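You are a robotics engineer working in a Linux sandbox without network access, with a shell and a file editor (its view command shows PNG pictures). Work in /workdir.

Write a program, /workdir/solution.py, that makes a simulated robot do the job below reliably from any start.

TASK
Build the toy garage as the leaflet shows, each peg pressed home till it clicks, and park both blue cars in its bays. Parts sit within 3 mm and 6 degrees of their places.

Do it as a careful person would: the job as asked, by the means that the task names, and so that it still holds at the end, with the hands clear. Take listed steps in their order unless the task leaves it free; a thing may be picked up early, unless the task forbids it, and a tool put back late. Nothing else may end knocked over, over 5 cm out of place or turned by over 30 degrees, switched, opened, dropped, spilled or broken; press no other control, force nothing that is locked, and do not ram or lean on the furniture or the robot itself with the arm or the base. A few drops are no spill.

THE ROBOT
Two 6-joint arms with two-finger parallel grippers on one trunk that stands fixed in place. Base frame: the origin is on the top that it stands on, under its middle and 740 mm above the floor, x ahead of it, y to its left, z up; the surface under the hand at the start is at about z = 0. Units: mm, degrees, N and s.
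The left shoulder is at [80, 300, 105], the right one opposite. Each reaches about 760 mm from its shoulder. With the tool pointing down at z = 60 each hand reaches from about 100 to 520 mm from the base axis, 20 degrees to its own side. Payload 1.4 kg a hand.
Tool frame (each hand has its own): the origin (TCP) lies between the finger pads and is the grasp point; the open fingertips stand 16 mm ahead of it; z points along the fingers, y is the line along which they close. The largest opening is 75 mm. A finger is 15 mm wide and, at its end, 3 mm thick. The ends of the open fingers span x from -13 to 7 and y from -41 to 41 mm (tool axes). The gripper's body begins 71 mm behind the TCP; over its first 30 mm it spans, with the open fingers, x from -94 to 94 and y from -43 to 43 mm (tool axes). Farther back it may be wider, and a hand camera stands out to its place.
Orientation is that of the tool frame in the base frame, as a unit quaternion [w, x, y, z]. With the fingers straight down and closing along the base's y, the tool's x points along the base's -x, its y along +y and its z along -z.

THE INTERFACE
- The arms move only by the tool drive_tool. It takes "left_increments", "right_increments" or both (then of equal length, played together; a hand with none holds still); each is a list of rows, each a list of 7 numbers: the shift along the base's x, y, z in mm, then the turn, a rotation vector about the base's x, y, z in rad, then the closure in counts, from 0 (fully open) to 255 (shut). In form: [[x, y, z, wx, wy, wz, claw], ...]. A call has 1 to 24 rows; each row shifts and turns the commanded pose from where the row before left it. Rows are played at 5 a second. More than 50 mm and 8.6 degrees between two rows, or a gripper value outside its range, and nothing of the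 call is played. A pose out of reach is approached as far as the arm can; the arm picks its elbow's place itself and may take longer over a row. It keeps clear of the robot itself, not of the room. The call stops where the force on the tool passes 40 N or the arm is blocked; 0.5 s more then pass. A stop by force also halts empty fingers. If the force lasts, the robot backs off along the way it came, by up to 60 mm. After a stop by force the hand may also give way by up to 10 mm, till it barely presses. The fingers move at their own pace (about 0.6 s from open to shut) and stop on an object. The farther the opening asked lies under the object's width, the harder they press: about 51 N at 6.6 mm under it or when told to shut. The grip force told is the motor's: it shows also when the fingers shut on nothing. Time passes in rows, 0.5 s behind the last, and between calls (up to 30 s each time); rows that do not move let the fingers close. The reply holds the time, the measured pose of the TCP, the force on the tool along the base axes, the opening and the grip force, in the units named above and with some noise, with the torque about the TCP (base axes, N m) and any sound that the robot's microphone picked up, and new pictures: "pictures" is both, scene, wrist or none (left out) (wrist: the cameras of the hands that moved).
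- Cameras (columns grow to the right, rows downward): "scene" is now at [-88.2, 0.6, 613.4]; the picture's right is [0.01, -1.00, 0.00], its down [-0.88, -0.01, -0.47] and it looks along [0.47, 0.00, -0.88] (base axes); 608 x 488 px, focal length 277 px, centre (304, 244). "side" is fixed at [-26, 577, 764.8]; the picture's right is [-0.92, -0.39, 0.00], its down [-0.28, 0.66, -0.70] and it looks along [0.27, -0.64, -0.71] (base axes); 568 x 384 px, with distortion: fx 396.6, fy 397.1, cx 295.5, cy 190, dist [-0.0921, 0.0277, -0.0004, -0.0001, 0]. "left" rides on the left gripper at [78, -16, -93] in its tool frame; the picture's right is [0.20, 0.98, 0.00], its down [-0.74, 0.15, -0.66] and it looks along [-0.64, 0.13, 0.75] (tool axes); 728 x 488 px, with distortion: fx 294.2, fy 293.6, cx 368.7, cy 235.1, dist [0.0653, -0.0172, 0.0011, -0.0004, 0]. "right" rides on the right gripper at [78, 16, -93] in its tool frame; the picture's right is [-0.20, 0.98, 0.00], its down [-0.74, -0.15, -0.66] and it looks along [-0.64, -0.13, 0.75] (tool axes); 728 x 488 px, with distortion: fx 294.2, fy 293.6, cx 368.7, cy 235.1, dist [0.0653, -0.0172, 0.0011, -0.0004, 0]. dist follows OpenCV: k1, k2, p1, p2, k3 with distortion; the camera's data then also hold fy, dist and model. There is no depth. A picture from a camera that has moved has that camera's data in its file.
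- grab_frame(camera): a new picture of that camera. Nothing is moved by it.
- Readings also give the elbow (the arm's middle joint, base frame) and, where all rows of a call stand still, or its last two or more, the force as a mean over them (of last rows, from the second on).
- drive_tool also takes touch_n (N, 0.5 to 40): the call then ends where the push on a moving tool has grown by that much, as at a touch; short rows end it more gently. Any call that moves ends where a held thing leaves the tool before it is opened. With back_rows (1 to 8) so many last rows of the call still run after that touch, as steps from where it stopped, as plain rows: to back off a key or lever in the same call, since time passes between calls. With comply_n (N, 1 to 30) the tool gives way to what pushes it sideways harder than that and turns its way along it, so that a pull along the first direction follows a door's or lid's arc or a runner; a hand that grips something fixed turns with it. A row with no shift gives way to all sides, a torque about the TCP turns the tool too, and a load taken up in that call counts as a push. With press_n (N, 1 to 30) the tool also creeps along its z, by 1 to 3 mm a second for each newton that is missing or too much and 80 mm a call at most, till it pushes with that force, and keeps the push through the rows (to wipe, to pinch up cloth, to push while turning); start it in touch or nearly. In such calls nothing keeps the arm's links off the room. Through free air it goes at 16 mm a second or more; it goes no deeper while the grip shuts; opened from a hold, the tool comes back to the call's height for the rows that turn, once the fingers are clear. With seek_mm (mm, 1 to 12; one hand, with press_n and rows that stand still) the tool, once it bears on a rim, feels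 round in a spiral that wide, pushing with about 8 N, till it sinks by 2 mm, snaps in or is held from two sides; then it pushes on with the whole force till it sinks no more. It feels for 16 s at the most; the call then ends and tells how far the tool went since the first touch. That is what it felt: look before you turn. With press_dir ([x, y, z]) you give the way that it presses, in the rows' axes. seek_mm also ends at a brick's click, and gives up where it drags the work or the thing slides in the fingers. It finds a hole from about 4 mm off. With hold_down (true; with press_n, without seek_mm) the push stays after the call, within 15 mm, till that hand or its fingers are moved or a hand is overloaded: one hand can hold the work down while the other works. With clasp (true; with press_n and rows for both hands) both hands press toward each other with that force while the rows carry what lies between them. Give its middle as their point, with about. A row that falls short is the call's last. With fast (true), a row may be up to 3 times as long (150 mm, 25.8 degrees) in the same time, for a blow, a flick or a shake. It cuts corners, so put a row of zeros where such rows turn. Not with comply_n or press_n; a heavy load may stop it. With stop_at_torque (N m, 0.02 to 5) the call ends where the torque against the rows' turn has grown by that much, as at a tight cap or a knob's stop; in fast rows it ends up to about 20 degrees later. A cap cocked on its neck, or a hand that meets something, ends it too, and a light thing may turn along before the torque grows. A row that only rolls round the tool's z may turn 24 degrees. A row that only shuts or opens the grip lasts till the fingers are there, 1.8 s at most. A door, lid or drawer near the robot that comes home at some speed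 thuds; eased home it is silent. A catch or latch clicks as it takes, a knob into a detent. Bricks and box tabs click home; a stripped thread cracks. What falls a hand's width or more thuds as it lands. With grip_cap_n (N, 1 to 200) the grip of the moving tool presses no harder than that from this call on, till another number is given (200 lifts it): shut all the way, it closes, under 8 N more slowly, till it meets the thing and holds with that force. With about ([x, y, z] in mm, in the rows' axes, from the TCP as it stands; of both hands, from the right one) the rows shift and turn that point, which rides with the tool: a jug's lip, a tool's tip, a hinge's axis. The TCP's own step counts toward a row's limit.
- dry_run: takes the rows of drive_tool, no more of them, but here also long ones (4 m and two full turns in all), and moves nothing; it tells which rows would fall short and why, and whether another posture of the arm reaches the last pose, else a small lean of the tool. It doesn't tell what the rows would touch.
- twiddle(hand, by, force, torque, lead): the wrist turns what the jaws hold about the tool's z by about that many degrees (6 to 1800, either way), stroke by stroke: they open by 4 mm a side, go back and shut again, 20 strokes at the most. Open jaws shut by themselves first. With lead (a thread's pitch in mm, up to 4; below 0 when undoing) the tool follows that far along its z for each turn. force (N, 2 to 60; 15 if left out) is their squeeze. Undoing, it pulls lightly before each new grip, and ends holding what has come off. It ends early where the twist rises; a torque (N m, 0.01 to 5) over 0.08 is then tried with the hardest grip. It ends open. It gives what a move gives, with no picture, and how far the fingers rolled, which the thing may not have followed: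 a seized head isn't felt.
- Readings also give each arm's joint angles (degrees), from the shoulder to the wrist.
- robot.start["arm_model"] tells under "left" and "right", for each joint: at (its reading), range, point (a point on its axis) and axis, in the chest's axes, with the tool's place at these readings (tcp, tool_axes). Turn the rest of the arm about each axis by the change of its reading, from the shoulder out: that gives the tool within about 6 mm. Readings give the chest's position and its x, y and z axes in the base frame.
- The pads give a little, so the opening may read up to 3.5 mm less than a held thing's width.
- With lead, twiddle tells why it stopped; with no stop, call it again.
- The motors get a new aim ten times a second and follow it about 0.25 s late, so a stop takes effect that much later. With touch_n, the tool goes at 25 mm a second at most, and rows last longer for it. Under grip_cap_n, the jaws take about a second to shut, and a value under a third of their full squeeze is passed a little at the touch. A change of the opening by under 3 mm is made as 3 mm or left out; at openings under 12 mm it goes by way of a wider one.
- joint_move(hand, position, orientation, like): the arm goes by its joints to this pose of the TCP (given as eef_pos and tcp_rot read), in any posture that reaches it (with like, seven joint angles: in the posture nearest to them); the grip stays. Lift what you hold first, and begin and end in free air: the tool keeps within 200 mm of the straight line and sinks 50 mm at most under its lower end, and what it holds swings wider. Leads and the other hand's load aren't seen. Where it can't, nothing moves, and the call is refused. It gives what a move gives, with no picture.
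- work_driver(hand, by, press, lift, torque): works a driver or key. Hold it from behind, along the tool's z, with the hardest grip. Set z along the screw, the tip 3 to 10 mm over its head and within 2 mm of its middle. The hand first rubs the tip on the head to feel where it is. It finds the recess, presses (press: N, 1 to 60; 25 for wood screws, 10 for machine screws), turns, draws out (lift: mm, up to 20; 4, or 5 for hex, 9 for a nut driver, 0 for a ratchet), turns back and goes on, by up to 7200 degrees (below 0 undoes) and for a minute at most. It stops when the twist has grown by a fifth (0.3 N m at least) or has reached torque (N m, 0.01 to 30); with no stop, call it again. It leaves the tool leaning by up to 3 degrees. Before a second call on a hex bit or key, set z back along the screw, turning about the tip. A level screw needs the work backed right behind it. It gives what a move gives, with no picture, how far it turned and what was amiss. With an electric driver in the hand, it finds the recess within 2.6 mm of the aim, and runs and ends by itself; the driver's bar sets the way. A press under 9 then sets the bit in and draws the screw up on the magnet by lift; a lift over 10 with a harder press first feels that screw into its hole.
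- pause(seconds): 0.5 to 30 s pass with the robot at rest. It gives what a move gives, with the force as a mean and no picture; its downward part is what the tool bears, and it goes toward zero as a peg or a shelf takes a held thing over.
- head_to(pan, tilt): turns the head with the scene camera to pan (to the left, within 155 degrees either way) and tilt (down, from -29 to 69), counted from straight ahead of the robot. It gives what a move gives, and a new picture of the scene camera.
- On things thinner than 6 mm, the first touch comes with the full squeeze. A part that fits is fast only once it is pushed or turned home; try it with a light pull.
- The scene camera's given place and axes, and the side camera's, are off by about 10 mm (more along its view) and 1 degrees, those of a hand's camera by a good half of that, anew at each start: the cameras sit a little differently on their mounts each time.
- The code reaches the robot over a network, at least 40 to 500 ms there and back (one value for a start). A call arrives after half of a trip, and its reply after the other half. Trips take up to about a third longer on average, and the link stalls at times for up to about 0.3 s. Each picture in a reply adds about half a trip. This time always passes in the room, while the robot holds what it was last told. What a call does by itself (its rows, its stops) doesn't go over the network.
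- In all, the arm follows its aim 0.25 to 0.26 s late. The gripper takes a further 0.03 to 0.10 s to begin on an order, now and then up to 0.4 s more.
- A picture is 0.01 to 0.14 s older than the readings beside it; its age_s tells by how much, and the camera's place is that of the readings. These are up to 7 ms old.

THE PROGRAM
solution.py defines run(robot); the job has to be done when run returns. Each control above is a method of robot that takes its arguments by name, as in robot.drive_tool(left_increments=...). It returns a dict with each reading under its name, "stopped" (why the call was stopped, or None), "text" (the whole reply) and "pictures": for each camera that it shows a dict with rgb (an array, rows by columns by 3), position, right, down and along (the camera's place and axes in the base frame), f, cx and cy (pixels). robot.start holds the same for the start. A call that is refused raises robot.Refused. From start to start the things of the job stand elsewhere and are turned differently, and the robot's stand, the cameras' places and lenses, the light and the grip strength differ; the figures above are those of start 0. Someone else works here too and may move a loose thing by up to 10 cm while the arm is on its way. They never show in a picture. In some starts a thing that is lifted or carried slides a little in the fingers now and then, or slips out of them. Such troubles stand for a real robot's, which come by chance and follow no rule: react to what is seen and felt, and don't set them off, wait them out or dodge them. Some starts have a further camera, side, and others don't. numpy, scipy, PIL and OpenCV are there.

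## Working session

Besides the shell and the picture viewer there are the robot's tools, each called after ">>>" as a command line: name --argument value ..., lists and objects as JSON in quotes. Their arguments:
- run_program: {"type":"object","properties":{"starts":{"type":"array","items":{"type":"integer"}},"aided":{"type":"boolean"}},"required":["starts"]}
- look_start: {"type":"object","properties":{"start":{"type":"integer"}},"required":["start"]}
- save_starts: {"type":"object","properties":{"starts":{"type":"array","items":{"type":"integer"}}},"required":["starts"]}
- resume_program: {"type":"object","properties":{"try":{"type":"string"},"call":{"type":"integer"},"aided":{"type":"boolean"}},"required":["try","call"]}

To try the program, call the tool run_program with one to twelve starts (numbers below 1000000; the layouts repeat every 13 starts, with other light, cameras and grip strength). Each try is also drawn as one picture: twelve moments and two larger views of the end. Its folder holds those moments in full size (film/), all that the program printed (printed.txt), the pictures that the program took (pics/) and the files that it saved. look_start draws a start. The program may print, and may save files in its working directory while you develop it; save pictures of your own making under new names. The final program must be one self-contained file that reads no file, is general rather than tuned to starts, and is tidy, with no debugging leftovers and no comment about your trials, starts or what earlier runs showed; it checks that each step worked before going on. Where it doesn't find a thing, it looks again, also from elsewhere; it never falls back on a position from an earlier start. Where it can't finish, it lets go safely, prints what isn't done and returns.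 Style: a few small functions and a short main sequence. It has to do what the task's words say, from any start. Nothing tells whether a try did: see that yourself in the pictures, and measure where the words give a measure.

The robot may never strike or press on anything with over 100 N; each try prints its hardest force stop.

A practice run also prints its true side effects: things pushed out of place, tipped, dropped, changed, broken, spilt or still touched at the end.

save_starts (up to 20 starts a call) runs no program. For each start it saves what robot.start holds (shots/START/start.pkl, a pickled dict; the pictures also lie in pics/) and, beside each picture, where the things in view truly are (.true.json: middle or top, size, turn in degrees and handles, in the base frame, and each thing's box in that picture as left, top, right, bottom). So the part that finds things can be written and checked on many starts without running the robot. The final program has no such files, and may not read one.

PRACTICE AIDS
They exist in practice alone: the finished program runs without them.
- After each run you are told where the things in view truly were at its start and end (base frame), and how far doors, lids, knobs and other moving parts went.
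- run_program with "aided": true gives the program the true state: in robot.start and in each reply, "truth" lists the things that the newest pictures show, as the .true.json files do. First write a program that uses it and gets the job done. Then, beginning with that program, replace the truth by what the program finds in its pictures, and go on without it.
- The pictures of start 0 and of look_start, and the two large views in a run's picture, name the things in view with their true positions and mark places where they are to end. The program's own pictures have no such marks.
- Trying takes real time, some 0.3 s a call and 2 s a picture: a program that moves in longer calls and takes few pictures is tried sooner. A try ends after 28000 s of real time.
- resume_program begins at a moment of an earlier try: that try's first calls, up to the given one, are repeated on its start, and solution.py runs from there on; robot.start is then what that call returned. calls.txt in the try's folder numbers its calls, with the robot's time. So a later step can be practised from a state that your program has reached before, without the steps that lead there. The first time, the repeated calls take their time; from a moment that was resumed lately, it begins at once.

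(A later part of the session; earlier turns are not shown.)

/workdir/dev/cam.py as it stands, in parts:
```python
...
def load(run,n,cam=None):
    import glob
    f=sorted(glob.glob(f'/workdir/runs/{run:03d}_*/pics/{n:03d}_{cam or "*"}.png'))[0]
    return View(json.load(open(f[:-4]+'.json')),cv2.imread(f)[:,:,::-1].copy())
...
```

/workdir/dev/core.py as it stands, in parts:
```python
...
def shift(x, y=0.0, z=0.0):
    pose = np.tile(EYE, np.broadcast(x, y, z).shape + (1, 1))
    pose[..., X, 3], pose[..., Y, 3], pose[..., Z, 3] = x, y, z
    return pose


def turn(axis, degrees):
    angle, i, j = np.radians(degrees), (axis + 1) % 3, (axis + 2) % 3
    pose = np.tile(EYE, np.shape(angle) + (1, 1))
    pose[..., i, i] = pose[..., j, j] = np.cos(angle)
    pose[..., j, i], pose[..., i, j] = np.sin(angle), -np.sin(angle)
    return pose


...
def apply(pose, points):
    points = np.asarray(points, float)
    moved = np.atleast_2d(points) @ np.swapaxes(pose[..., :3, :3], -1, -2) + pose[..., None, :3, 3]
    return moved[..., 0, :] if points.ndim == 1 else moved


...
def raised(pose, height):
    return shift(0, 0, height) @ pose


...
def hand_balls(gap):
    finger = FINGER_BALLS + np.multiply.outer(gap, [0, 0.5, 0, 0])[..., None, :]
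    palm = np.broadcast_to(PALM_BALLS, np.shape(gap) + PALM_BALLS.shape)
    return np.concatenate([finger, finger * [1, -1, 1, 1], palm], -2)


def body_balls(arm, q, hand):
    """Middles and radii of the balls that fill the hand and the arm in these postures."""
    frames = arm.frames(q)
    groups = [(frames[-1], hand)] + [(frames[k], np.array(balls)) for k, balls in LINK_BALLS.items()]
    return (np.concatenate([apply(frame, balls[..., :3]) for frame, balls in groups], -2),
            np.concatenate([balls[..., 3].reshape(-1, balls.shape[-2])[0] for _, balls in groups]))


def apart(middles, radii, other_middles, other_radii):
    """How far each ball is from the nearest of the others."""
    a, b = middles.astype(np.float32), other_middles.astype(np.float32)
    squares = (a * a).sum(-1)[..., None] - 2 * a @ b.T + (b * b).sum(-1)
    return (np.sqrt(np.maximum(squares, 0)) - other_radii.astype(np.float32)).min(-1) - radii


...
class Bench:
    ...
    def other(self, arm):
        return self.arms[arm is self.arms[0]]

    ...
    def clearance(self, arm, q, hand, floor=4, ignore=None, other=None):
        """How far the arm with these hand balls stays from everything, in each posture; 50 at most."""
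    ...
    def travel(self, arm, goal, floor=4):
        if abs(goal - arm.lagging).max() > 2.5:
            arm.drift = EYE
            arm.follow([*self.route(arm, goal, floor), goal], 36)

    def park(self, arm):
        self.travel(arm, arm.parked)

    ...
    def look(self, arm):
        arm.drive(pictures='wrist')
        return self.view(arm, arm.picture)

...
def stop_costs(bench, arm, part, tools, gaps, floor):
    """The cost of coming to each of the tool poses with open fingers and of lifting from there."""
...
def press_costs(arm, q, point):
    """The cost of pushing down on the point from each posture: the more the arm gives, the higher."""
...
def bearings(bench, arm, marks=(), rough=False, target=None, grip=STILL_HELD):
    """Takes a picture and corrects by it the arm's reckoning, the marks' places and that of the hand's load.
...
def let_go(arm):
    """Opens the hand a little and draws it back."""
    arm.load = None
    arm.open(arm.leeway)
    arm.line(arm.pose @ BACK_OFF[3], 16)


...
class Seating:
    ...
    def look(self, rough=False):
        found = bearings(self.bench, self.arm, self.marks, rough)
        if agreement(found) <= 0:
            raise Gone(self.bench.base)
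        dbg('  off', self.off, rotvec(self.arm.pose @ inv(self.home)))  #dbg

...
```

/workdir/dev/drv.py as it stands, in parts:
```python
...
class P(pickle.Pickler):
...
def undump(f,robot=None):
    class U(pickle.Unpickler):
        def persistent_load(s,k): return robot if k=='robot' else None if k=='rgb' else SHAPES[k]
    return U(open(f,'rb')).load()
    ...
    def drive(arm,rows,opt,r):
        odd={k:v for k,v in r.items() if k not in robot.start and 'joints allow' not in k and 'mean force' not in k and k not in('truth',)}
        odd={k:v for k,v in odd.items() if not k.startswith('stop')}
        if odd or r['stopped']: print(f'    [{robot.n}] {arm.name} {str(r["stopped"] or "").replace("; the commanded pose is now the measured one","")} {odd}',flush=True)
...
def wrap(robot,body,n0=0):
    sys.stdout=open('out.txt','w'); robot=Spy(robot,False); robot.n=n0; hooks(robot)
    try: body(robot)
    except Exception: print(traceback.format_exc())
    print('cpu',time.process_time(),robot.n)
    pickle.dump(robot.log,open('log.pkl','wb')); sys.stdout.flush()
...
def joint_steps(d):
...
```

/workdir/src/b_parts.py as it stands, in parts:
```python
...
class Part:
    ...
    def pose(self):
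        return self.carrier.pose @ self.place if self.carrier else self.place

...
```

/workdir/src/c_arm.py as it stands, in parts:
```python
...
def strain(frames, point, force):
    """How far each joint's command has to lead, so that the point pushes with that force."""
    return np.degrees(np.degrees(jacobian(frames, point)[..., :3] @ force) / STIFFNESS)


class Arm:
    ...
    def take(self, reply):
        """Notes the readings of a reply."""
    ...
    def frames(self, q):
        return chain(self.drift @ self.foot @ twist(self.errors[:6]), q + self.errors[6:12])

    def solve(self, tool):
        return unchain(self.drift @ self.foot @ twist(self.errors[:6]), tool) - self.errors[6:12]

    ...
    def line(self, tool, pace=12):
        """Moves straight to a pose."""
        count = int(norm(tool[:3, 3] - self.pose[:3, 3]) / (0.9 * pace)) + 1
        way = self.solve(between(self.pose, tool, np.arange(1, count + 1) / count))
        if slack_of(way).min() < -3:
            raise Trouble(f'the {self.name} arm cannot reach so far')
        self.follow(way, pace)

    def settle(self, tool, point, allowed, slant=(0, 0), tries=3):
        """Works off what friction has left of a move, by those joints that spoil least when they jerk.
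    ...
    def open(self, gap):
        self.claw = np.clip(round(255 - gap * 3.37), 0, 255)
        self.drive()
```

```bash
cd /workdir; cat dev/drv.py dev/dv.py dev/full.py dev/sim.py dev/moved.py build.py solution.py; ls runs; ls tmp | head -100
```

```text
# development driver: logs, overlays, checkpoints
from dv import *
import traceback, copyreg, io
SHAPES={s.name:s for s in KINDS.values()}; SHAPES.update({f'tray{k}':s for k,s in enumerate(TRAYS)})
class P(pickle.Pickler):
    def persistent_id(s,o):
        if isinstance(o,Shape): return next(k for k,v in SHAPES.items() if v is o)
        if isinstance(o,(Spy,Replay,Fake)): return 'robot'
        if isinstance(o,np.ndarray) and o.dtype==np.uint8 and o.ndim==3: return 'rgb'
def dump(o,f): P(open(f,'wb')).dump(o)
def undump(f,robot=None):
    class U(pickle.Unpickler):
        def persistent_load(s,k): return robot if k=='robot' else None if k=='rgb' else SHAPES[k]
    return U(open(f,'rb')).load()
PLAIN=None
def hooks(robot):
    def drive(arm,rows,opt,r):
        odd={k:v for k,v in r.items() if k not in robot.start and 'joints allow' not in k and 'mean force' not in k and k not in('truth',)}
        odd={k:v for k,v in odd.items() if not k.startswith('stop')}
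        if odd or r['stopped']: print(f'    [{robot.n}] {arm.name} {str(r["stopped"] or "").replace("; the commanded pose is now the measured one","")} {odd}',flush=True)
    def view(bench,arm,v,found):
        s=' '.join(f'{p.shape.name}{"*" if p.carrier is arm else ""}:{a:.2f}/{n}' for p,(a,n) in found.items())
        extra=''
        if arm.load: extra=f' slid {six(arm.load.place@arm.grasp)}'
        print(f'    [{robot.n}] look {arm.name} {np.array(v.slack)} {s}{extra}',flush=True)
        if robot.truth and arm.load:
            tb=[t for t in robot.truth if t['name']=='garage base']; c=[t for t in robot.truth if KINDS.get(t['name']) is arm.load.shape]
            if tb and c:
                mine=v.tool@arm.load.place; t=min(c,key=lambda t:norm(apply(mine,arm.load.shape.centre)-t['centre']))
                print('      truth-mine (base frame)',apply(inv(truth_part(tb[0]).pose),t['centre'])-apply(inv(bench.base.pose)@mine,arm.load.shape.centre),'yaw',round(t['yaw']-tb[0]['yaw'],1),'tilt',t['tilt'])
        cv2.imwrite(f'v{robot.n:04d}.jpg',draw(v,list(found))[:,:,::-1],[1,92])
    def mark(bench,name):
        dump(bench,f'cp{robot.n:04d}.pkl'); print(f'== checkpoint {robot.n} {name} cpu {time.process_time():.0f} clock {robot.last.get("clock")}',flush=True)
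    def state(bench,arm,marks,rough): dump((bench,arm.name,rough,marks),f's{robot.n:04d}.pkl')
    core.dbg_drive,core.dbg_view,core.dbg_mark,core.dbg_state=drive,view,mark,state
def wrap(robot,body,n0=0):
    sys.stdout=open('out.txt','w'); robot=Spy(robot,False); robot.n=n0; hooks(robot)
    try: body(robot)
    except Exception: print(traceback.format_exc())
    print('cpu',time.process_time(),robot.n)
    pickle.dump(robot.log,open('log.pkl','wb')); sys.stdout.flush()
def rest_of_job(bench):
    for shape,seat in jobs(bench)[count_built(bench):]:
        core.dbg_mark(bench,shape.name); persist(bench,shape,seat)
    core.dbg_mark(bench,'end')
    for a in sorted(bench.arms,key=lambda a:-abs(a.lagging-a.parked).max()): bench.park(a)
import re
def pic_of(d,n,cam):
    "the picture of call n"
    fs=sorted(f for f in glob.glob(f'{d}/pics/*.png') if not os.path.basename(f).startswith('000_')); log=pickle.load(open(f'{d}/log.pkl','rb'))
    k=sum(1 for name,a,r in log[1:n] if a.get('pictures') or name in('grab_frame','head_to')); assert fs[k].endswith(cam+'.png'),fs[k]
    return np.ascontiguousarray(cv2.imread(fs[k])[:,:,::-1])
def load_log(d):
    "the Spy log with the pictures put back"
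    log=pickle.load(open(f'{d}/log.pkl','rb')); fs=sorted(f for f in glob.glob(f'{d}/pics/*.png') if not os.path.basename(f).startswith('000_')); k=0
    for i,(n,a,r) in enumerate(log):
        if i and r.get('pictures'):
            (cam,p),=r['pictures'].items(); f=fs[k]; k+=1; assert f.endswith(cam+'.png'),(f,cam); r['pictures']=Lazy(cam,p,f)
    return log
class Lazy:
    def __init__(s,cam,base,f): s.cam,s.base,s.f=cam,base,f
    def get(s,k): return s[k] if k==s.cam else None
    def __getitem__(s,k): return dict(s.base,rgb=np.ascontiguousarray(cv2.imread(s.f)[:,:,::-1]))
def crop(v,parts,focus,k=4,half=(75,75),raw=False):
    u=v.pixel(apply(v.sees(focus),focus.shape.centre)); x0=int(np.clip(u[0]-half[0],0,728-2*half[0])); y0=int(np.clip(u[1]-half[1],0,488-2*half[1]))
    im=draw(v,[] if raw else parts,k,not raw); return im[y0*k:(y0+2*half[1])*k,x0*k:(x0+2*half[0])*k]
def replay(d,cp,body,onview,n0=None):
    "re-runs body(bench) from a checkpoint on the logged replies"
    log=load_log(d); n=int(cp); r=Replay(log); r.k=n-(n0 or 0); bench=undump(f'{d}/cp{n:04d}.pkl',r)
    core.dbg=lambda *a:None; core.dbg_view=lambda b,a,v,f:onview(r.k+(n0 or 0),b,a,v,f)
    try: body(bench)
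    except (AssertionError,IndexError,Trouble) as e: print('replay ended',repr(e))
    return bench
def next_job(bench):
    n=sum(p.carrier is bench.base for p in bench.parts); return list(jobs(bench))[n]
def state_at(d,n,n0=0):
    "bench, arm, marks, rough as they were at the look of call n; bearings() can be run on them"
    bench,name,rough,marks=undump(f'{d}/s{n:04d}.pkl',Fake(None)); arm=bench.arms[name=='right']
    arm.picture['rgb']=pic_of(d,n-n0,name); bench.look=lambda a:bench.view(a,a.picture)
    return bench,arm,marks,rough
def joint_steps(d):
    "(call, arm, aims through the call, q before, q after, reply) for each drive"
    log=pickle.load(open(f'{d}/log.pkl','rb')); b=Bench(Fake(log[0][2])); T={a:chain(a.foot,a.q)[-1] for a in b.arms}; out=[]
    for n,(name,k,r) in enumerate(log):
        for a in b.arms:
            if name=='drive_tool' and a.name+'_increments' in k:
                aims=[unchain(a.foot,T[a])]; q0=a.q
                for row in k[a.name+'_increments']:
                    M=T[a].copy(); M[:3,3]+=row[:3]; M[:3,:3]=Rotation.from_rotvec(row[3:6]).as_matrix()@M[:3,:3]; T[a]=M; aims.append(unchain(a.foot,M))
                a.take(dict(r,pictures={})); out.append((n,a.name,np.array(aims),q0,a.q,r))
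                if r['stopped']: T[a]=chain(a.foot,a.q)[-1]
    return out
import os; os.environ['OMP_NUM_THREADS']='1'; os.environ['OPENBLAS_NUM_THREADS']='1'
import pickle, time, json, sys
from core import *
import core
cv2.setNumThreads(1)
np.set_printoptions(precision=2, suppress=True, linewidth=190)
def save(f,im): cv2.imwrite(f if '/' in f else '/workdir/tmp/'+f,np.ascontiguousarray(im[:,:,::-1]))
def grid(ims,c):
    H=max(i.shape[0] for i in ims);W=max(i.shape[1] for i in ims)
    ims=[cv2.copyMakeBorder(i,0,H-i.shape[0]+2,0,W-i.shape[1]+2,0) for i in ims]
    while len(ims)%c: ims.append(ims[0]*0)
    return np.vstack([np.hstack(ims[k:k+c]) for k in range(0,len(ims),c)])
def draw(v,parts,k=1,mask=True):
    im=v.rgb.copy()
    if mask: m=v.free<110; im[m]=im[m]//2+np.array([40,0,40],np.uint8)
    im=cv2.resize(im,None,fx=k,fy=k,interpolation=cv2.INTER_CUBIC)
    for p in parts:
        pts,al,col,out=visible_edges(v,p,parts)
        for u,o in zip(v.pixel(pts),out): cv2.circle(im,tuple(np.round((u+.5)*k-.5).astype(int)),int(k>1.5),(0,255,255) if o==1 else (255,0,255) if o>.2 else (255,255,0),-1)
    return im
class Fake:
    def __init__(s,r): s.start=r
KINDS={'garage base':BASE,'parking deck':DECK,'mini coupe':CAR,'fuel pump':PUMP,'pillar':PILLAR,'garage ramp':RAMP,'lamp post':LAMP,'parking sign':SIGN,'railing':RAIL}
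def truth_part(t,sg=1):
    S=KINDS[t['name']]; return Part(S,shift(*t['centre'])@turn(Z,t['yaw'])@turn(X,sg*t['tilt'])@shift(*-S.centre))
def six(M): return np.r_[M[:3,3],rotvec(M)]
class Spy:
    """Wraps the robot; logs each call."""
    def __init__(s,robot,keep=True):
        s.r=robot; s.start=robot.start; s.Refused=robot.Refused; s.log=[('start',{},robot.start)]; s.keep=keep; s.n=0; s.truth=robot.start.get('truth'); s.last=robot.start
    def __getattr__(s,name):
        f=getattr(s.r,name)
        def g(**k):
            r=f(**k); s.n+=1
            if name=='dry_run': s.log.append((name,{},dict(text=r['text'],pictures={}))); return r
            s.last=r
            if r.get('truth'): s.truth=r['truth']
            s.log.append((name,k,r if s.keep else dict(r,pictures={c:dict(p,rgb=None) for c,p in r['pictures'].items()}))); return r
        return g
class Replay:
    def __init__(s,log): s.log=log; s.k=0; s.start=log[0][2]
    def __getattr__(s,name):
        def g(**k):
            s.k+=1; assert s.log[s.k][0]==name,(s.k,name,s.log[s.k][0]); return s.log[s.k][2]
        return g
import glob
def truth_of(s): return json.load(open(glob.glob(f'/workdir/shots/{s%13}/pics/*scene*true.json')[0]))['things']
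def rebuild(log):
    bench=Bench(Fake(log[0][2])); views=[]
    for name,k,r in log[1:]:
        if name=='drive_tool':
            for a in bench.arms:
                if a.name+'_increments' in k: a.take(r)
        if k.get('pictures'):
            a=bench.arms['right_increments' in k]; views.append(bench.view(a,a.picture))
        if name=='grab_frame':
            a=bench.arms[k['camera']=='right']; views.append(bench.view(a,r['pictures'][a.name]))
    return bench,views
def compare(parts,T,show=True):
    "rigidly aligned (planar) errors against truth"
    pr=[]
    for p in parts:
        c=[t for t in T if KINDS[t['name']] is p.shape]; t=min(c,key=lambda t:norm(p.centre-t['centre'])); pr.append((p,t))
    A=np.array([p.centre for p,t in pr]); B=np.array([t['centre'] for p,t in pr]); ok=norm(A-B)<35
    a,b=A[ok,:2]-A[ok,:2].mean(0),B[ok,:2]-B[ok,:2].mean(0); ang=np.degrees(np.arctan2((a[:,0]*b[:,1]-a[:,1]*b[:,0]).sum(),(a*b).sum()))
    M=shift(*B[ok,:2].mean(0))@turn(Z,ang)@shift(*-A[ok,:2].mean(0))
    out=[]
    for p,t in pr:
        e=apply(M,p.centre)-t['centre']; d=min(distance_between(p.shape,M@p.pose,truth_part(t,sg).pose[None])[0] for sg in (1,-1))
        out.append((p,e,d))
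        if show: print('  ',p.shape.name,np.round(e,1),round(d,1),np.round(getattr(p,'quality',0),2))
    return out,M
import sys; sys.path.insert(0,'/workdir/dev')
from drv import *
def body(robot):
    bench=Bench(robot); survey(bench); print([(p.shape.name,p.centre.round()) for p in bench.parts])
    for shape,seat in jobs(bench):
        core.dbg_mark(bench,shape.name); persist(bench,shape,seat)
    core.dbg_mark(bench,'end')
    for a in sorted(bench.arms,key=lambda a:-abs(a.lagging-a.parked).max()): bench.park(a)
def run(robot): wrap(robot,body)
# kinematic stand-in for the robot: no pictures, perfect tracking
from dv import *
class Kin:
    class Refused(Exception): pass
    def __init__(s,st):
        s.start=st; s.r=dict(st); s.q={}; s.n=0; s.rows=0
        for h,sg in (('left',1),('right',-1)): s.q[h]=Arm(Fake(st),h,sg).q
    def drive_tool(s,**k):
        s.n+=1
        for h,sg in (('left',1),('right',-1)):
            rows=k.get(h+'_increments')
            if rows is None: continue
            f=shift(60,300*sg,0); T=chain(f,s.q[h])[-1]; s.rows+=len(rows)
            for r in rows:
                assert norm(np.array(r[:3]))<=50 and np.degrees(norm(np.array(r[3:6])))<=8.6,r
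                T=T.copy(); T[:3,3]+=r[:3]; T[:3,:3]=Rotation.from_rotvec(r[3:6]).as_matrix()@T[:3,:3]
            q=s.q[h]=unchain(f,T); a=-sg
            s.r=dict(s.r); s.r[h+'_joint angles']=[a*q[0],q[1],0,q[2],q[3],90-a*q[4],a*q[5]]
            s.r[h+'_eef_pos']=T[:3,3]; s.r[h+'_tcp_rot']=np.roll(Rotation.from_matrix(T[:3,:3]).as_quat(),1); s.r[h+'_gripper_width']=75*(1-rows[-1][6]/255); s.r['stopped']=None
        return s.r
    def grab_frame(s,camera): return s.start
if __name__=='__main__':
  for st in range(13):
    robot=Kin(pickle.load(open(f'../shots/{st}/start.pkl','rb'))); t=time.time()
    bench=Bench(robot); base=find_base(bench); bench.parts.append(base); bench.fence(base.centre[Y],440)
    views=tour(bench,base); print(st,[a.parked[0] for a in bench.arms],[sum(v.arm is a for v in views) for a in bench.arms],robot.n,robot.rows,time.time()-t)
    if st in (0,6): 
        for v in views: print(v.arm.name,v.q,v.pose[:3,3])
from drv import *
d=sys.argv[1]
log=pickle.load(open(f'{d}/log.pkl','rb'))
last={}
for n,(name,k,r) in enumerate(log):
    for t in r.get('truth') or []:
        key=t.get('id') or t['name']
        c=[p for p in last.get(key,[]) if norm(np.array(p['centre'])-t['centre'])<2 and abs(p['tilt']-t['tilt'])<4]
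        if not c:
            if n and (len(sys.argv)<3 or sys.argv[2] in t['name']): print(n,round(r['clock']),t['name'],t['centre'],t['yaw'],t['tilt'])
            last.setdefault(key,[]).append(t)
import glob,sys,re
src=''.join(open(f).read() for f in sorted(glob.glob('/workdir/src/?_*.py')))
open('/workdir/dev/core.py','w').write(src)
if len(sys.argv)>1:
    out=''.join(l for l in src.splitlines(True) if not l.rstrip().endswith('#dbg'))
    open('/workdir/solution.py' if sys.argv[1]=='x' else sys.argv[1],'w').write(out.rstrip()+'\n')
import sys; sys.path.insert(0,'/workdir/dev')
from drv import *
def body(robot):
    d='/workdir/runs/018_start9'
    bench,name,rough,marks=undump(f'{d}/s0239.pkl',robot); arm=bench.arms[1]
    arm.aim=[a for n,nm,a,*_ in joint_steps(d) if n==243][0][-1]; arm.take(robot.start)
    bench.parts+=[p for p in undump('/workdir/tmp/b9.pkl').parts if p.shape in TRAYS]
    deck=arm.load; deck.carrier,deck.place=bench.base,shift(-61,0,84); let_go(arm)
    for x,y in ((50,58),(-50,58),(-50,-58),(50,-58)):
        print('THUMB',thumb(bench,on_deck(x,y)[:3,3]),[(t['centre'],t['tilt']) for t in robot.truth if 'deck' in t['name']])
    rest_of_job(bench)
def run(robot): wrap(robot,body,243)
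002_start12
003_start0
004_start0
005_start0
005_start11
005_start2
005_start6
006_start0
007_start0
008_start0
008_start11
009_start0
010_start0
010_start1
010_start11
010_start12
010_start2
010_start3
010_start4
010_start5
010_start6
010_start7
010_start8
010_start9
011_start0
012_start0
013_start0
014_start0
014_start13
015_start13
016_start0
017_start0
018_start0
018_start2
018_start9
019_start0
020_start9
a.png
a.py
a.txt
b.txt
b0.pkl
b1.pkl
b11.pkl
b12.pkl
b2.pkl
b3.pkl
b4.pkl
b5.pkl
b6.pkl
b7.pkl
b8.pkl
b9.pkl
bv.pkl
cal.pkl
cal2.pkl
dry.npy
ed.py
f1.txt
f2.txt
fing.pkl
k.py
l.png
leaf.png
m.png
m0.png
m1.png
m11.png
m12.png
m2.png
m3.png
m4.png
m5.png
m6.png
m7.png
m8.png
m9.png
m9s.png
mounts.pkl
o1.txt
o9.txt
parts.pkl
parts2.pkl
r.png
sv0.pkl
tr0.png
tr1.png
tr11.png
tr12.png
tr2.png
tr3.png
tr4.png
tr5.png
tr6.png
tr7.png
tr8.png
tr9.png
u3_0.pkl
u3_11.pkl
u3_2.pkl
u3_6.pkl
```

View /workdir/tmp/leaf.png

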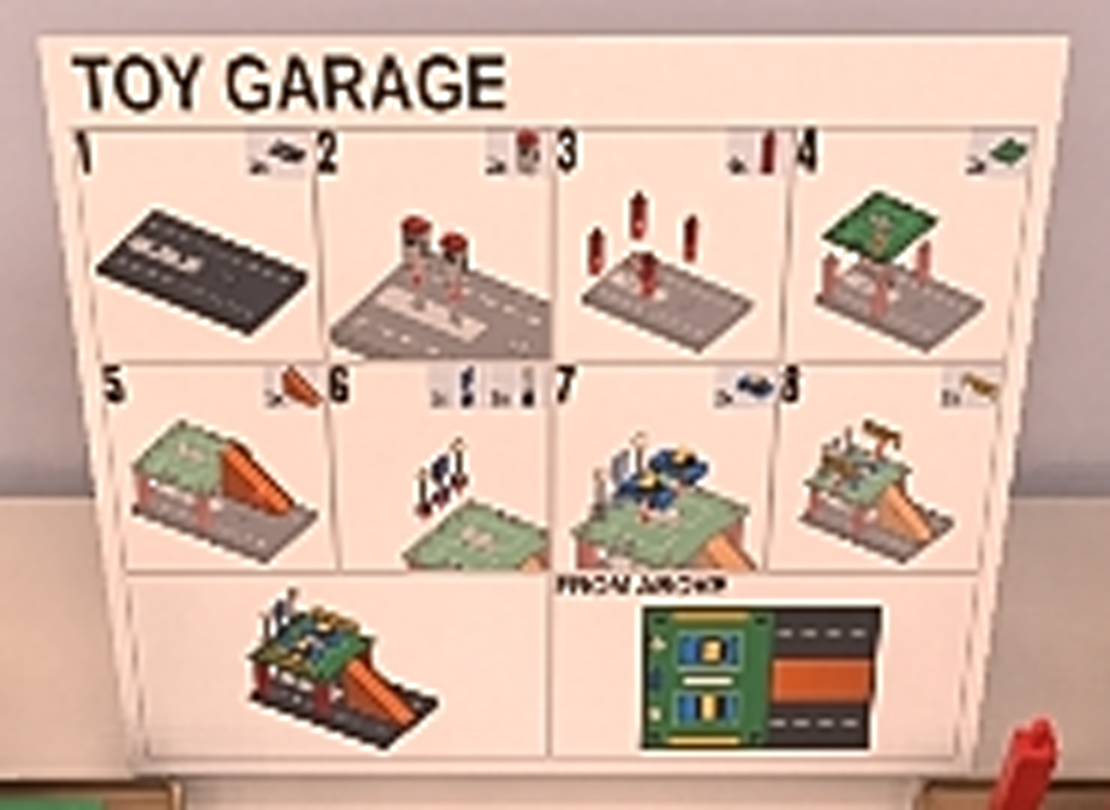

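```bash
cd /workdir; grep -n "snap\|heard\|THUMB\|thumb\|  press" runs/020_start9/out.txt | head -70 | cut -c1-200; tail -30 runs/020_start9/printed.txt | cut -c1-300; ls runs/020_start9 | grep -v "^[sv][0-9]"
```

```text
1:thumb [ 246.37 -142.9    89.99] right [ 0.26  0.05 -0.97] 1.1886942179816071
3:  press 10 [-1.63 -0.31  0.01] [ 0.2 -0.3  7.7]
4:  press 17 [-2.01 -0.48 -0.68] [ 0.9  0.3 15.5]
5:  press 22 [-2.69 -0.8  -1.56] [ 0.8  0.2 19.9]
6:  press 27 [-4.36 -1.97 -5.02] [ 0.4  0.  22.7]
7:  press 31 [-4.74 -2.39 -5.41] [ 0.3 -0.1 26.2]
8:THUMB False [([278.0, -70.0, 95.0], 0)]
9:thumb [ 343.49 -119.05   89.99] right [ 0.29 -0.03 -0.96] 1.5906331383588395
11:  press 10 [-1.05  0.23  0.29] [-0.3 -0.8  8.3]
12:  press 17 [-1.41  0.46 -0.5 ] [-1.   0.1 14.8]
13:  press 22 [-1.97  0.76 -1.19] [-0.6  0.2 21.5]
14:  press 27 [-3.58 -0.37 -5.83] [-0.8 -0.4 24.1]
15:  press 31 [-4.   -0.44 -6.72] [ 0.6  0.2 27. ]
16:THUMB False [([278.0, -70.0, 95.0], 0)]
17:thumb [315.83  -6.4   90.  ] right [ 0.12  0.2  -0.97] 2.125146499271327
19:  press 10 [-0.96 -1.75  0.12] [ 0.3 -0.7  8.9]
20:  press 17 [-1.01 -2.1  -0.96] [-0.6 -0.4 15.6]
21:  press 22 [-1.23 -2.45 -1.66] [-0.2 -0.3 20.3]
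22:  press 27 [-2.34 -3.23 -6.48] [-1.5  0.  23.5]
23:  press 31 [-2.93 -3.98 -8.05] [ 0.3  1.2 29.7]
24:THUMB False [([278.0, -70.0, 95.0], 0)]
25:thumb [218.71 -30.24  90.  ] right [ 0.12  0.1  -0.99] 1.5218436613821817
27:  press 10 [0.49 2.65 1.05] [ 1.2  1.6 11.9]
28:  press 17 [-0.16  2.71  0.45] [ 0.6  1.1 18.1]
29:  press 22 [-0.48  2.41 -0.44] [ 0.9  1.4 22.3]
30:  press 27 [-1.44  1.1  -2.2 ] [ 0.1  0.  25.2]
31:  press 31 [-1.5   1.02 -4.77] [ 0.1  1.6 28.3]
32:THUMB False [([278.0, -70.0, 95.0], 0)]
68:  press 10 [-3.14 -0.73  1.67] [-0.7  1.9 10.2]
69:    [357] right  {'heard': 'snap'}
70:  press 17 [-4.67 -0.8  -0.6 ] [-2.7  3.4 18.4]
118:  press 10 [ 0.05 -0.83 -0.05] [0.  0.1 8.4]
119:    [409] right  {'heard': 'snap'}
120:  press 17 [-1.   -1.63 -2.09] [-0.5 -0.7 14.5]
146:  press 10 [-0.5  -0.47 -1.01] [1.2 0.7 7.4]
147:  press 17 [-0.95 -1.17 -2.21] [ 0.9  0.3 14.7]
148:  press 22 [-1.45 -1.9  -3.81] [ 0.1  1.3 17.7]
149:  press 27 [-2.97 -2.78 -6.  ] [ 1.   1.8 23.6]
150:  press 31 [-3.36 -3.14 -9.7 ] [ 1.2  0.8 25.9]
158:  press 10 [-0.97 -1.5  -1.24] [-1.   0.9  7.7]
159:  press 17 [-0.81 -1.95 -2.14] [ 0.1  0.1 14.5]
160:  press 22 [-1.37 -2.61 -4.04] [ 1.7  0.1 20.6]
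161:  press 27 [-3.06 -3.39 -7.81] [ 0.6 -0.6 23.6]
162:  press 31 [-3.35 -3.75 -9.9 ] [ 0.7  0.3 25.9]
170:  press 10 [-0.44 -1.11 -1.71] [-1.   0.   6.6]
171:  press 17 [-1.02 -1.8  -2.9 ] [-1.3 -1.  13.4]
172:    [484] right  {'heard': 'snap'}
173:  press 22 [-1.16 -2.35 -4.6 ] [-0.3  0.8 19.9]
calls.txt
cp0318.pkl
cp0362.pkl
cp0414.pkl
cp0489.pkl
film
film.png
log.pkl
out.txt
pics
printed.txt
solution.py
```

```bash
cd /workdir; sed -n 122,178p runs/020_start9/out.txt | cut -c1-220; python - <<'E'
import pickle
log=pickle.load(open('/workdir/runs/020_start9/log.pkl','rb'))
for t in log[0][2].get('truth'): print(t)
print(log[0][2]['text'][:1500])
E
```

```text
pick lamp [ 402.16 -383.31   38.59] right 2 [ 0.    0.25 -0.97]
      track lamp 59 [0.92 0.91 0.93]
    [420] look right [-0.93  0.96  0.55 -0.7   0.04 -0.27] railing:0.99/135 lamp:1.00/38 lamp:0.92/58 tray:0.93/42
      track lamp 97 [0.92 0.93 0.93]
    [423] look right [ 0.91 -1.27 -0.07  0.24  0.05 -0.09] railing:0.97/117 lamp:1.00/41 lamp:0.92/97 tray:0.96/28
  at grasp [ 1.06 -1.76  0.33  0.35  0.15  0.04] [ 0.2 -1.3  1.5]
  gap 13.3 14 [0.8 0.7 2. ]
      track lamp 95 [0.86 0.82 0.85]
    [432] look right [0 0 0 0 0 0]  slid [ 0.7   0.1  -1.29 -0.22 -0.18 -0.09]
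      truth-mine (base frame) [ 1.05 -1.81 -1.68] yaw 76.0 tilt 0
  direct right [ inf  inf 5.64  inf]
seat right [-0.07  0.25 -0.97] [  -0.1    -2.67   17.27 -119.14 -119.01  -15.63]
      track lamp 95 [0.88 0.93 0.86]
    [435] look right [ 0.6   0.98  0.85 -0.14  0.31  0.08] deck:0.65/175 sign:1.00/27 slid [ 0.68  0.16 -1.29 -0.33 -0.18 -0.15]
      truth-mine (base frame) [ 1.41 -0.   -0.69] yaw 90.0 tilt 1
  off [ 0.75  2.55 33.94] [0.33 0.63 0.12]
      track lamp 95 [0.89 0.9  0.68]
    [438] look right [ 0.01 -0.52  0.58  0.15 -0.02 -0.  ] deck:0.58/161 sign:1.00/30 slid [ 0.69  0.07 -1.28 -0.26 -0.2  -0.01]
      truth-mine (base frame) [ 1.11 -0.37  0.22] yaw 90.0 tilt 1
  off [-1.34  0.99 12.03] [0.08 0.42 0.03]
  aimed [0. 0.] [-0.45  0.12 11.29] [-0.43  0.53 -0.66]
  pecked [-0.01  0.46  5.63] [-0.6 -0.6  1.2]
  jiggled [-0.18  0.42  2.85] [-1.2 -0.5  0.1]
  down [0.24 1.23 1.3 ] [1.7 0.2 1.7]
  press 10 [-0.5  -0.47 -1.01] [1.2 0.7 7.4]
  press 17 [-0.95 -1.17 -2.21] [ 0.9  0.3 14.7]
  press 22 [-1.45 -1.9  -3.81] [ 0.1  1.3 17.7]
  press 27 [-2.97 -2.78 -6.  ] [ 1.   1.8 23.6]
  press 31 [-3.36 -3.14 -9.7 ] [ 1.2  0.8 25.9]
      track lamp 95 [0.94 0.95 0.69]
    [458] look right [-1.36 -0.17 -0.19 -0.12 -0.05  0.15] deck:0.61/163 sign:1.00/32 slid [ 0.79 -0.09 -1.38 -0.16 -0.26  0.03]
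      truth-mine (base frame) [ 0.92 -0.88 -0.01] yaw 90.0 tilt 0
  off [-1.06 -0.54 15.26] [ 0.09 -0.18 -0.11]
  aimed [ 0.   -0.23] [-0.24 -0.16 12.05] [-0.13  0.57 -1.28]
  pecked [-0.08 -0.05  4.21] [-0.7  0.2 -0.4]
  down [0.04 0.14 1.16] [ 2.2 -0.1  1.5]
  press 10 [-0.97 -1.5  -1.24] [-1.   0.9  7.7]
  press 17 [-0.81 -1.95 -2.14] [ 0.1  0.1 14.5]
  press 22 [-1.37 -2.61 -4.04] [ 1.7  0.1 20.6]
  press 27 [-3.06 -3.39 -7.81] [ 0.6 -0.6 23.6]
  press 31 [-3.35 -3.75 -9.9 ] [ 0.7  0.3 25.9]
      track lamp 97 [0.94 0.93 0.57]
    [475] look right [-0.61  0.11  0.66  0.23 -0.1   0.07] deck:0.54/162 sign:1.00/32 slid [ 0.84 -0.13 -1.4  -0.2  -0.3   0.02]
      truth-mine (base frame) [ 0.39 -0.41  0.64] yaw 91.0 tilt 0
  off [-0.87 -0.34 12.61] [-0.12  0.15  0.22]
  aimed [ 0.12 -0.85] [-0.06 -0.45 12.18] [-0.29  0.34 -0.44]
  pecked [-0.4  -0.35  3.66] [-0.4 -0.7  0.1]
  down [-0.16  0.43  0.49] [ 2.6 -0.5  1.4]
  press 10 [-0.44 -1.11 -1.71] [-1.   0.   6.6]
  press 17 [-1.02 -1.8  -2.9 ] [-1.3 -1.  13.4]
    [484] right  {'heard': 'snap'}
  press 22 [-1.16 -2.35 -4.6 ] [-0.3  0.8 19.9]
== checkpoint 489 lamp cpu 10 clock 790.8
pick lamp [ 401.88 -324.89   36.93] right 94 [ 0.27  0.   -0.96]
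      track lamp 104 [0.99 0.99 0.99]
    [493] look right [1.39 0.39 0.18 0.06 0.25 0.06] lamp:0.99/104 tray:0.96/48
      track lamp 106 [0.84 0.75 0.66]
{'name': 'garage base', 'centre': [219.0, -85.0, 12.0], 'size': [280.0, 170.0, 24.0], 'yaw': -166.0, 'tilt': 0, 'foot_top_z': [0.0, 24.0]}
{'name': 'parking deck', 'centre': [278.0, -70.0, 96.0], 'size': [150.0, 164.0, 22.0], 'yaw': -166.0, 'tilt': 0, 'foot_top_z': [84.0, 107.0]}
{'name': 'mini coupe', 'centre': [234.0, -312.0, 17.0], 'size': [66.0, 32.0, 26.0], 'yaw': -151.0, 'tilt': 0, 'foot_top_z': [4.0, 30.0]}
{'name': 'mini coupe', 'centre': [240.0, -455.0, 17.0], 'size': [66.0, 32.0, 26.0], 'yaw': -90.0, 'tilt': 0, 'foot_top_z': [4.0, 30.0]}
{'name': 'fuel pump', 'centre': [302.0, -65.0, 37.0], 'size': [27.0, 16.0, 45.0], 'yaw': 14.0, 'tilt': 0, 'foot_top_z': [14.0, 59.0]}
{'name': 'fuel pump', 'centre': [255.0, -76.0, 37.0], 'size': [27.0, 16.0, 45.0], 'yaw': -166.0, 'tilt': 0, 'foot_top_z': [14.0, 59.0]}
{'name': 'pillar', 'centre': [203.0, -19.0, 55.0], 'size': [18.0, 18.0, 82.0], 'yaw': -75.0, 'tilt': 0, 'foot_top_z': [14.0, 96.0]}
{'name': 'pillar', 'centre': [354.0, -122.0, 55.0], 'size': [18.0, 18.0, 82.0], 'yaw': 14.0, 'tilt': 0, 'foot_top_z': [14.0, 96.0]}
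{'name': 'pillar', 'centre': [235.0, -151.0, 55.0], 'size': [18.0, 18.0, 82.0], 'yaw': -76.0, 'tilt': 0, 'foot_top_z': [14.0, 96.0]}
{'name': 'pillar', 'centre': [321.0, 10.0, 55.0], 'size': [18.0, 18.0, 82.0], 'yaw': -75.0, 'tilt': 0, 'foot_top_z': [14.0, 96.0]}
{'name': 'garage ramp', 'centre': [227.0, 176.0, 45.0], 'size': [121.0, 48.0, 82.0], 'yaw': -93.0, 'tilt': 0, 'foot_top_z': [4.0, 86.0]}
{'name': 'lamp post', 'centre': [400.0, -318.0, 38.0], 'size': [15.0, 15.0, 67.0], 'yaw': -90.0, 'tilt': 0, 'foot_top_z': [4.0, 71.0]}
{'name': 'lamp post', 'centre': [400.0, -376.0, 38.0], 'size': [15.0, 15.0, 67.0], 'yaw': -90.0, 'tilt': 0, 'foot_top_z': [4.0, 71.0]}
{'name': 'parking sign', 'centre': [330.0, -492.0, 36.0], 'size': [13.0, 28.0, 63.0], 'yaw': -90.0, 'tilt': 0, 'foot_top_z': [4.0, 67.0]}
{'name': 'railing', 'centre': [320.0, -429.0, 9.0], 'size': [90.0, 9.0, 24.0], 'yaw': -123.0, 'tilt': 90, 'foot_top_z': [4.0, 13.0]}
{'name': 'railing', 'centre': [126.0, -441.0, 5.0], 'size': [90.0, 9.0, 24.0], 'yaw': 49.0, 'tilt': 90, 'foot_top_z': [0.0, 9.0]}
clock: 491.6
left_eef_pos: [219.2, 491.4, 322.8]
left_tcp_rot: [0.451, -0.368, 0.785, 0.212]
left_ft_force: [0.4, -0.1, -0.8]
left_mean force: [0.41, -0.48, 0.15]
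left_wrist_torque: [-0.02, 0.0, -0.04]
left_gripper_width: 28.5
left_grip_force: 0.0
left_joint angles: [-50.0, -35.0, 0.0, 99.4, 55.8, 90.3, 0.1]
left_elbow: [-24.1, 199.0, 321.0]
right_eef_pos: [274.0, -65.6, 112.9]
right_tcp_rot: [0.271, -0.145, 0.951, 0.035]
right_ft_force: [0.5, 1.6, -0.1]
right_mean force: [0.65, 1.78, 0.59]
right_wrist_torque: [-0.05, -0.09, -0.01]
right_gripper_width: 9.4
right_grip_force: 60.4
right_joint angles: [53.2, -5.9, 0.0, 115.1, 44.6, 108.6, 31.5]
right_elbow: [56.0, -306.1, 368.1]
right joints allow a turn about the tool's z of: [90.0, -160.0]
chest position: [-0.0, 0.1, 105.1]
chest axes: [[1.0, 0.0, 0.0], [0.0, 1.0, 0.0], [0.0, 0.0, 1.0]]
head pan, tilt: [-17.0, 56.7]
```

```bash
cd /workdir; grep -n "checkpoint" runs/018_start9/out.txt; awk '/checkpoint.*deck/{f=1} f' runs/018_start9/out.txt | head -60 | cut -c1-220; cat runs/020_start9/calls.txt | tail -5 | cut -c1-250
```

```text
3:== checkpoint 43 pump cpu 16 clock 132.6
35:== checkpoint 72 pump cpu 18 clock 182.5
80:== checkpoint 114 pillar cpu 21 clock 263.0
113:== checkpoint 141 pillar cpu 23 clock 313.5
145:== checkpoint 170 pillar cpu 24 clock 365.5
176:== checkpoint 196 pillar cpu 26 clock 409.5
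209:== checkpoint 223 deck cpu 28 clock 456.6
== checkpoint 223 deck cpu 28 clock 456.6
pick deck [375.82 164.83  24.88] right 24 [ 0.03  0.5  -0.86]
      track deck 282 [0.82 0.82 0.8 ]
    [226] look right [ 1.   -1.82  1.6   0.02  0.34  0.04] deck:0.82/285
      track deck 268 [0.4  0.72 0.76]
    [228] look right [ 0.67  0.59 -0.01  0.09  0.11  0.11] deck:0.76/269
  at grasp [ 0.12 -0.61  1.09  0.49 -0.53  0.15] [2.4 0.5 1.6]
  gap 9.4 10 [1.6 0.6 0.6]
      track deck 263 [0.6  0.73 0.71]
    [235] look right [0 0 0 0 0 0]  slid [ 0.88 -0.37 -0.33 -0.43  0.34 -0.16]
      truth-mine (base frame) [-0.61 -1.07  0.72] yaw 73.0 tilt 1
  direct right [1.17]
seat right [ 0.49  0.11 -0.86] [   4.07   -0.36   23.82 -173.37    0.42   47.  ]
      track deck 263 [0.72 0.73 0.73]
    [237] look right [-0.36  0.03  1.87 -0.06  0.78  0.09] base:1.00/11 pillar:0.67/51 pillar:0.00/0 pump:1.00/33 pump:0.00/0 pillar:0.00/0 slid [ 0.88 -0.29 -0.32 -0.35  0.35 -0.13]
      truth-mine (base frame) [1.44 0.3  0.72] yaw 1.0 tilt 3
  off [-5.29  1.74 34.44] [-0.77  2.3   1.2 ]
      track deck 263 [0.72 0.72 0.71]
    [239] look right [ 0.97  0.56 -0.42  0.33 -0.43 -0.07] base:1.00/8 pillar:0.64/36 pillar:0.00/0 pillar:0.00/0 pump:1.00/25 pump:0.00/0 pillar:0.00/0 slid [ 0.89 -0.27 -0.29 -0.38  0.23 -0.02]
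      truth-mine (base frame) [0.09 0.35 0.92] yaw 0.0 tilt 1
  off [-3.22 -1.51 13.23] [-0.62  0.18 -0.76]
  aimed [ 0. -0.] [-0.12  0.29 14.38] [-0.64 -0.65  0.31]
  pecked [-0.07  0.09  4.91] [ 0.  -0.5  0.2]
  down [-0.02  0.44 -0.14] [-0.1  1.7  0.6]
  press 10 [-1.67  0.5  -1.54] [-0.9  0.3  6.7]
  press 17 [-3.5  -0.4  -3.22] [ 0.3  0.2 15.1]
  press 22 [-5.36 -1.34 -5.5 ] [ 0.6  0.  18.6]
  press 27 [-6.6  -2.01 -9.18] [ 2.2  1.3 23.1]
  press 31 [-6.96 -2.14 -9.97] [ 0.9  2.1 25.6]
      track deck 255 [0.7  0.71 0.71]
    [250] look right [-0.27 -0.11 -0.73  0.16  0.06 -0.15] base:1.00/7 pillar:0.60/48 pillar:0.33/12 pillar:0.89/9 pump:1.00/22 pump:0.00/0 pillar:1.00/10 slid [ 0.95 -0.3  -0.28 -0.4  -0.32  0.03]
      truth-mine (base frame) [0.06 0.17 0.22] yaw 0.0 tilt 0
  off [-0.05  0.4  -0.07] [-0.14 -0.61  0.28]
      track deck 262 [0.7  0.71 0.71]
    [252] look right [ 0.38 -0.05  0.41 -0.17 -0.05  0.09] base:1.00/9 pillar:0.59/34 pillar:0.00/0 pillar:0.00/0 pump:1.00/25 pump:0.00/0 pillar:0.00/0 slid [ 0.96 -0.27 -0.28 -0.38 -0.3   0.02]
      truth-mine (base frame) [ 0.42 -0.    0.61] yaw 0.0 tilt 1
  off [-1.75 -1.77 13.55] [-0.64 -0.17  0.27]
  aimed [-1.13 -0.25] [-1.04  0.4  15.41] [-0.11 -0.35 -0.02]
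  pecked [-0.94  0.63  4.25] [ 0.3 -0.3 -0.5]
  down [-0.65  0.44 -0.01] [-0.1  0.8  1.1]
  press 10 [-1.83  0.48 -1.5 ] [-0.7  0.2  6.3]
  press 17 [-3.66 -0.83 -2.98] [-0.3  0.9 14.4]
  press 22 [-4.85 -0.58 -5.67] [-0.1  1.  19. ]
  press 27 [-6.58 -2.28 -9.14] [ 0.3  0.1 22.8]
  press 31 [-7.   -2.39 -9.63] [ 0.7  1.1 26.1]
      track deck 256 [0.7  0.71 0.71]
    [265] look right [-0.38 -0.34 -0.08 -0.09  0.12  0.01] base:0.00/0 pillar:0.62/48 pillar:0.27/11 pillar:1.00/10 pump:1.00/20 pump:0.00/0 pillar:1.00/9 slid [ 1.   -0.26 -0.25 -0.34 -0.86  0.03]
      truth-mine (base frame) [ 0.03 -0.08  0.3 ] yaw 0.0 tilt 0
  off [-0.03  0.18 -0.15] [ 0.03 -0.55  0.29]
      track deck 263 [0.69 0.69 0.7 ]
    [267] look right [-0.65 -0.5   0.25 -0.32  0.17  0.34] base:1.00/10 pillar:0.76/34 pillar:0.00/0 pillar:0.00/0 pump:1.00/25 pump:0.00/0 pillar:0.00/0 slid [ 1.   -0.24 -0.25 -0.31 -0.84  0.02]
      truth-mine (base frame) [ 0.96 -0.32  0.28] yaw 0.0 tilt 0
  off [-0.16 -1.81 15.87] [ 0.14 -0.08 -0.31]
  aimed [-1.82 -0.27] [-2.09 -0.11 14.87] [ 0.48  0.56 -0.  ]
  pecked [ 0.29  1.76 11.74] [-1.8 -2.1  3.7]
  jiggled [ 4.49  4.7  11.28] [-0.3 -1.5  1.2]
      track deck 263 [0.7  0.71 0.71]
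    [273] look right [-0.82  0.2  -1.07  0.02 -0.18  0.04] base:1.00/12 pillar:0.94/36 pillar:0.00/0 pillar:0.00/0 pump:1.00/25 pump:0.00/0 pillar:0.00/0 slid [ 1.03 -0.27 -0.27 -0.35 -0.83  0.01]
      truth-mine (base frame) [ 0.75 -0.67 -0.49] yaw 0.0 tilt 0
  off [ 4.73  4.88 12.64] [ 0.39 -0.31 -0.38]
573 915.5 s drive_tool
574 916.7 s drive_tool
575 917.9 s drive_tool
576 919.2 s drive_tool
577 920.4 s drive_tool
```

```bash
cd /workdir; cat > solution.py <<'E'
import sys; sys.path.insert(0,'/workdir/dev')
from drv import *
def hard(arm,tool,point,top=36):
    q=arm.solve(tool); arm.heard=''
    try:
        for force in (10,17,22,27,31,34,37,40,43):
            arm.drive([q+arm.sag+strain(arm.frames(q),apply(tool,point),-force*UPRIGHT)],3)
            print('  press',arm.name,force,apply(arm.pose,point)-apply(tool,point),arm.force,arm.heard,flush=True)
            if arm.force[2]>top or 'snap' in arm.heard: break
        arm.drive(still=10); print('  held',arm.force,arm.heard)
    except Trouble as e: print(e)
    return q
def to(bench,arm,spot):
    base=bench.base; keep=bench.arms
    class B: pass
    azimuth, slant, roll = bench.rng.uniform(0, [360, 40, 360], (3000, 3)).T
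    point=apply(base.pose,spot)
    tools = shift(*point) @ turn(Z, azimuth) @ turn(Y, 180 + slant) @ turn(Z, roll) @ shift(*-FINGERTIP)
    stop,q=stop_costs(bench,arm,None,raised(tools,8),np.zeros(len(tools)),4); c=stop+press_costs(arm,q,point)
    room=np.array([bench.clearance(arm,q[k][None],hand_balls(0),4,other=bench.other(arm).lagging)[0] if np.isfinite(c[k]) else 0 for k in range(len(c))])
    mid,rad=body_balls(bench.other(arm),bench.other(arm).lagging,hand_balls(0))
    for k in np.flatnonzero(np.isfinite(c)):
        m,r=body_balls(arm,q[k],hand_balls(0)); c[k]+=max(0,40-apart(m,r,mid,rad).min())
    tool=inv(base.pose)@tools[c.argmin()]; print('tool',arm.name,tools[c.argmin()][:3,2],c.min())
    arm.open(0); bench.travel(arm,arm.solve(raised(base.pose@tool,30)))
    bearings(bench,arm,[p for p in bench.parts if p.shape is DECK],True)
    arm.line(raised(base.pose@tool,6)); arm.settle(raised(base.pose@tool,5),FINGERTIP,[1,1,2.5,5,5,5]); arm.line(base.pose@tool)
    return base.pose@tool
def tr(robot): print([(t['name'],t['centre'],t['tilt']) for t in robot.truth if t['name'] in('parking deck','garage base')],flush=True)
def body(robot):
    d='/workdir/runs/018_start9'
    bench,name,rough,marks=undump(f'{d}/s0239.pkl',robot); arm=bench.arms[1]; left=bench.arms[0]
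    arm.aim=[a for n,nm,a,*_ in joint_steps(d) if n==243][0][-1]; arm.take(robot.start)
    bench.parts+=[p for p in undump('/workdir/tmp/b9.pkl').parts if p.shape in TRAYS]
    deck=arm.load; grasp=arm.grasp; deck.carrier,deck.place=bench.base,shift(-61,0,84); let_go(arm)
    tool=to(bench,arm,np.array([-61,0,105.7])); q=hard(arm,tool,FINGERTIP); arm.drive([q+arm.sag]); snapped='snap' in arm.heard
    arm.line(raised(arm.pose,30)); bench.look(arm); tr(robot)
    if not snapped:
        tool=to(bench,arm,np.array([-61,45,90.])); q=hard(arm,tool,FINGERTIP,28)
        tool2=to(bench,left,np.array([-61,-45,90.])); q2=hard(left,tool2,FINGERTIP,28); arm.drive(); print(arm.force,arm.heard,left.heard)
        left.drive([q2+left.sag]); arm.drive([q+arm.sag]); left.line(raised(left.pose,40)); arm.line(raised(arm.pose,40)); bench.park(left)
    arm.open(24); bench.travel(arm,arm.solve(deck.pose@grasp@BACK_OFF[2])); bearings(bench,arm,[deck],True); arm.line(deck.pose@grasp); arm.settle(deck.pose@grasp,(0,0,5),[1.5,1.5,1.5,3,3,3]); arm.open(0)
    for k in range(3):
        arm.line(raised(arm.pose,3)); bench.look(arm); print('pull',arm.gap,arm.force); tr(robot)
def run(robot): wrap(robot,body,243)
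E
```

```text
(no output)
```

>>> resume_program --try "018_start9" --call 243 --aided true

```text
start 9: the program ran to its end; ended at 600 s after 84 calls; force stops 0; side effects: garage deck is still touched; picture: runs/021_start9/film.png
truly, at the start (base frame, mm): garage base middle [220.0, -85.0, 12.0], turned -166.0 degrees; parking deck middle [372.0, 169.0, 25.0], turned -93.0 degrees; mini coupe middle [234.0, -312.0, 17.0], turned -151.0 degrees; mini coupe middle [240.0, -455.0, 17.0], turned -90.0 degrees; fuel pump middle [400.0, -434.0, 27.0], turned -90.0 degrees; fuel pump middle [383.0, -481.0, 12.0], turned 35.0 degrees; pillar middle [465.0, -318.0, 45.0], turned -90.0 degrees; pillar middle [465.0, -376.0, 45.0], turned -90.0 degrees; pillar middle [465.0, -434.0, 45.0], turned -90.0 degrees; pillar middle [465.0, -492.0, 45.0], turned -90.0 degrees; garage ramp middle [227.0, 176.0, 45.0], turned -93.0 degrees; lamp post middle [400.0, -318.0, 38.0], turned -90.0 degrees; lamp post middle [400.0, -376.0, 38.0], turned -90.0 degrees; parking sign middle [330.0, -492.0, 36.0], turned -90.0 degrees; railing middle [320.0, -429.0, 9.0], turned -123.0 degrees; railing middle [126.0, -441.0, 5.0], turned 49.0 degrees
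truly, at the end (base frame, mm): garage base middle [219.0, -85.0, 12.0], turned -166.0 degrees; parking deck middle [278.0, -71.0, 98.0], turned -166.0 degrees; mini coupe middle [234.0, -312.0, 17.0], turned -151.0 degrees; mini coupe middle [240.0, -455.0, 17.0], turned -90.0 degrees; fuel pump middle [255.0, -77.0, 37.0], turned -166.0 degrees; pillar middle [203.0, -19.0, 55.0], turned -75.0 degrees; pillar middle [354.0, -122.0, 55.0], turned 14.0 degrees; pillar middle [235.0, -151.0, 55.0], turned -76.0 degrees; pillar middle [321.0, 10.0, 55.0], turned -75.0 degrees; garage ramp middle [227.0, 176.0, 45.0], turned -93.0 degrees; lamp post middle [400.0, -318.0, 38.0], turned -90.0 degrees; lamp post middle [400.0, -376.0, 38.0], turned -90.0 degrees; parking sign middle [330.0, -492.0, 36.0], turned -90.0 degrees; railing middle [320.0, -429.0, 9.0], turned -123.0 degrees; deck tray middle [322.0, 172.0, 7.0], turned -93.0 degrees; playmat middle [286.0, 412.0, 20.0], its own corners [[215.0, 506.0, 5.0], [233.0, 328.0, 6.0], [358.0, 317.0, 38.0], [346.0, 506.0, 5.0]], 29% lying open
```

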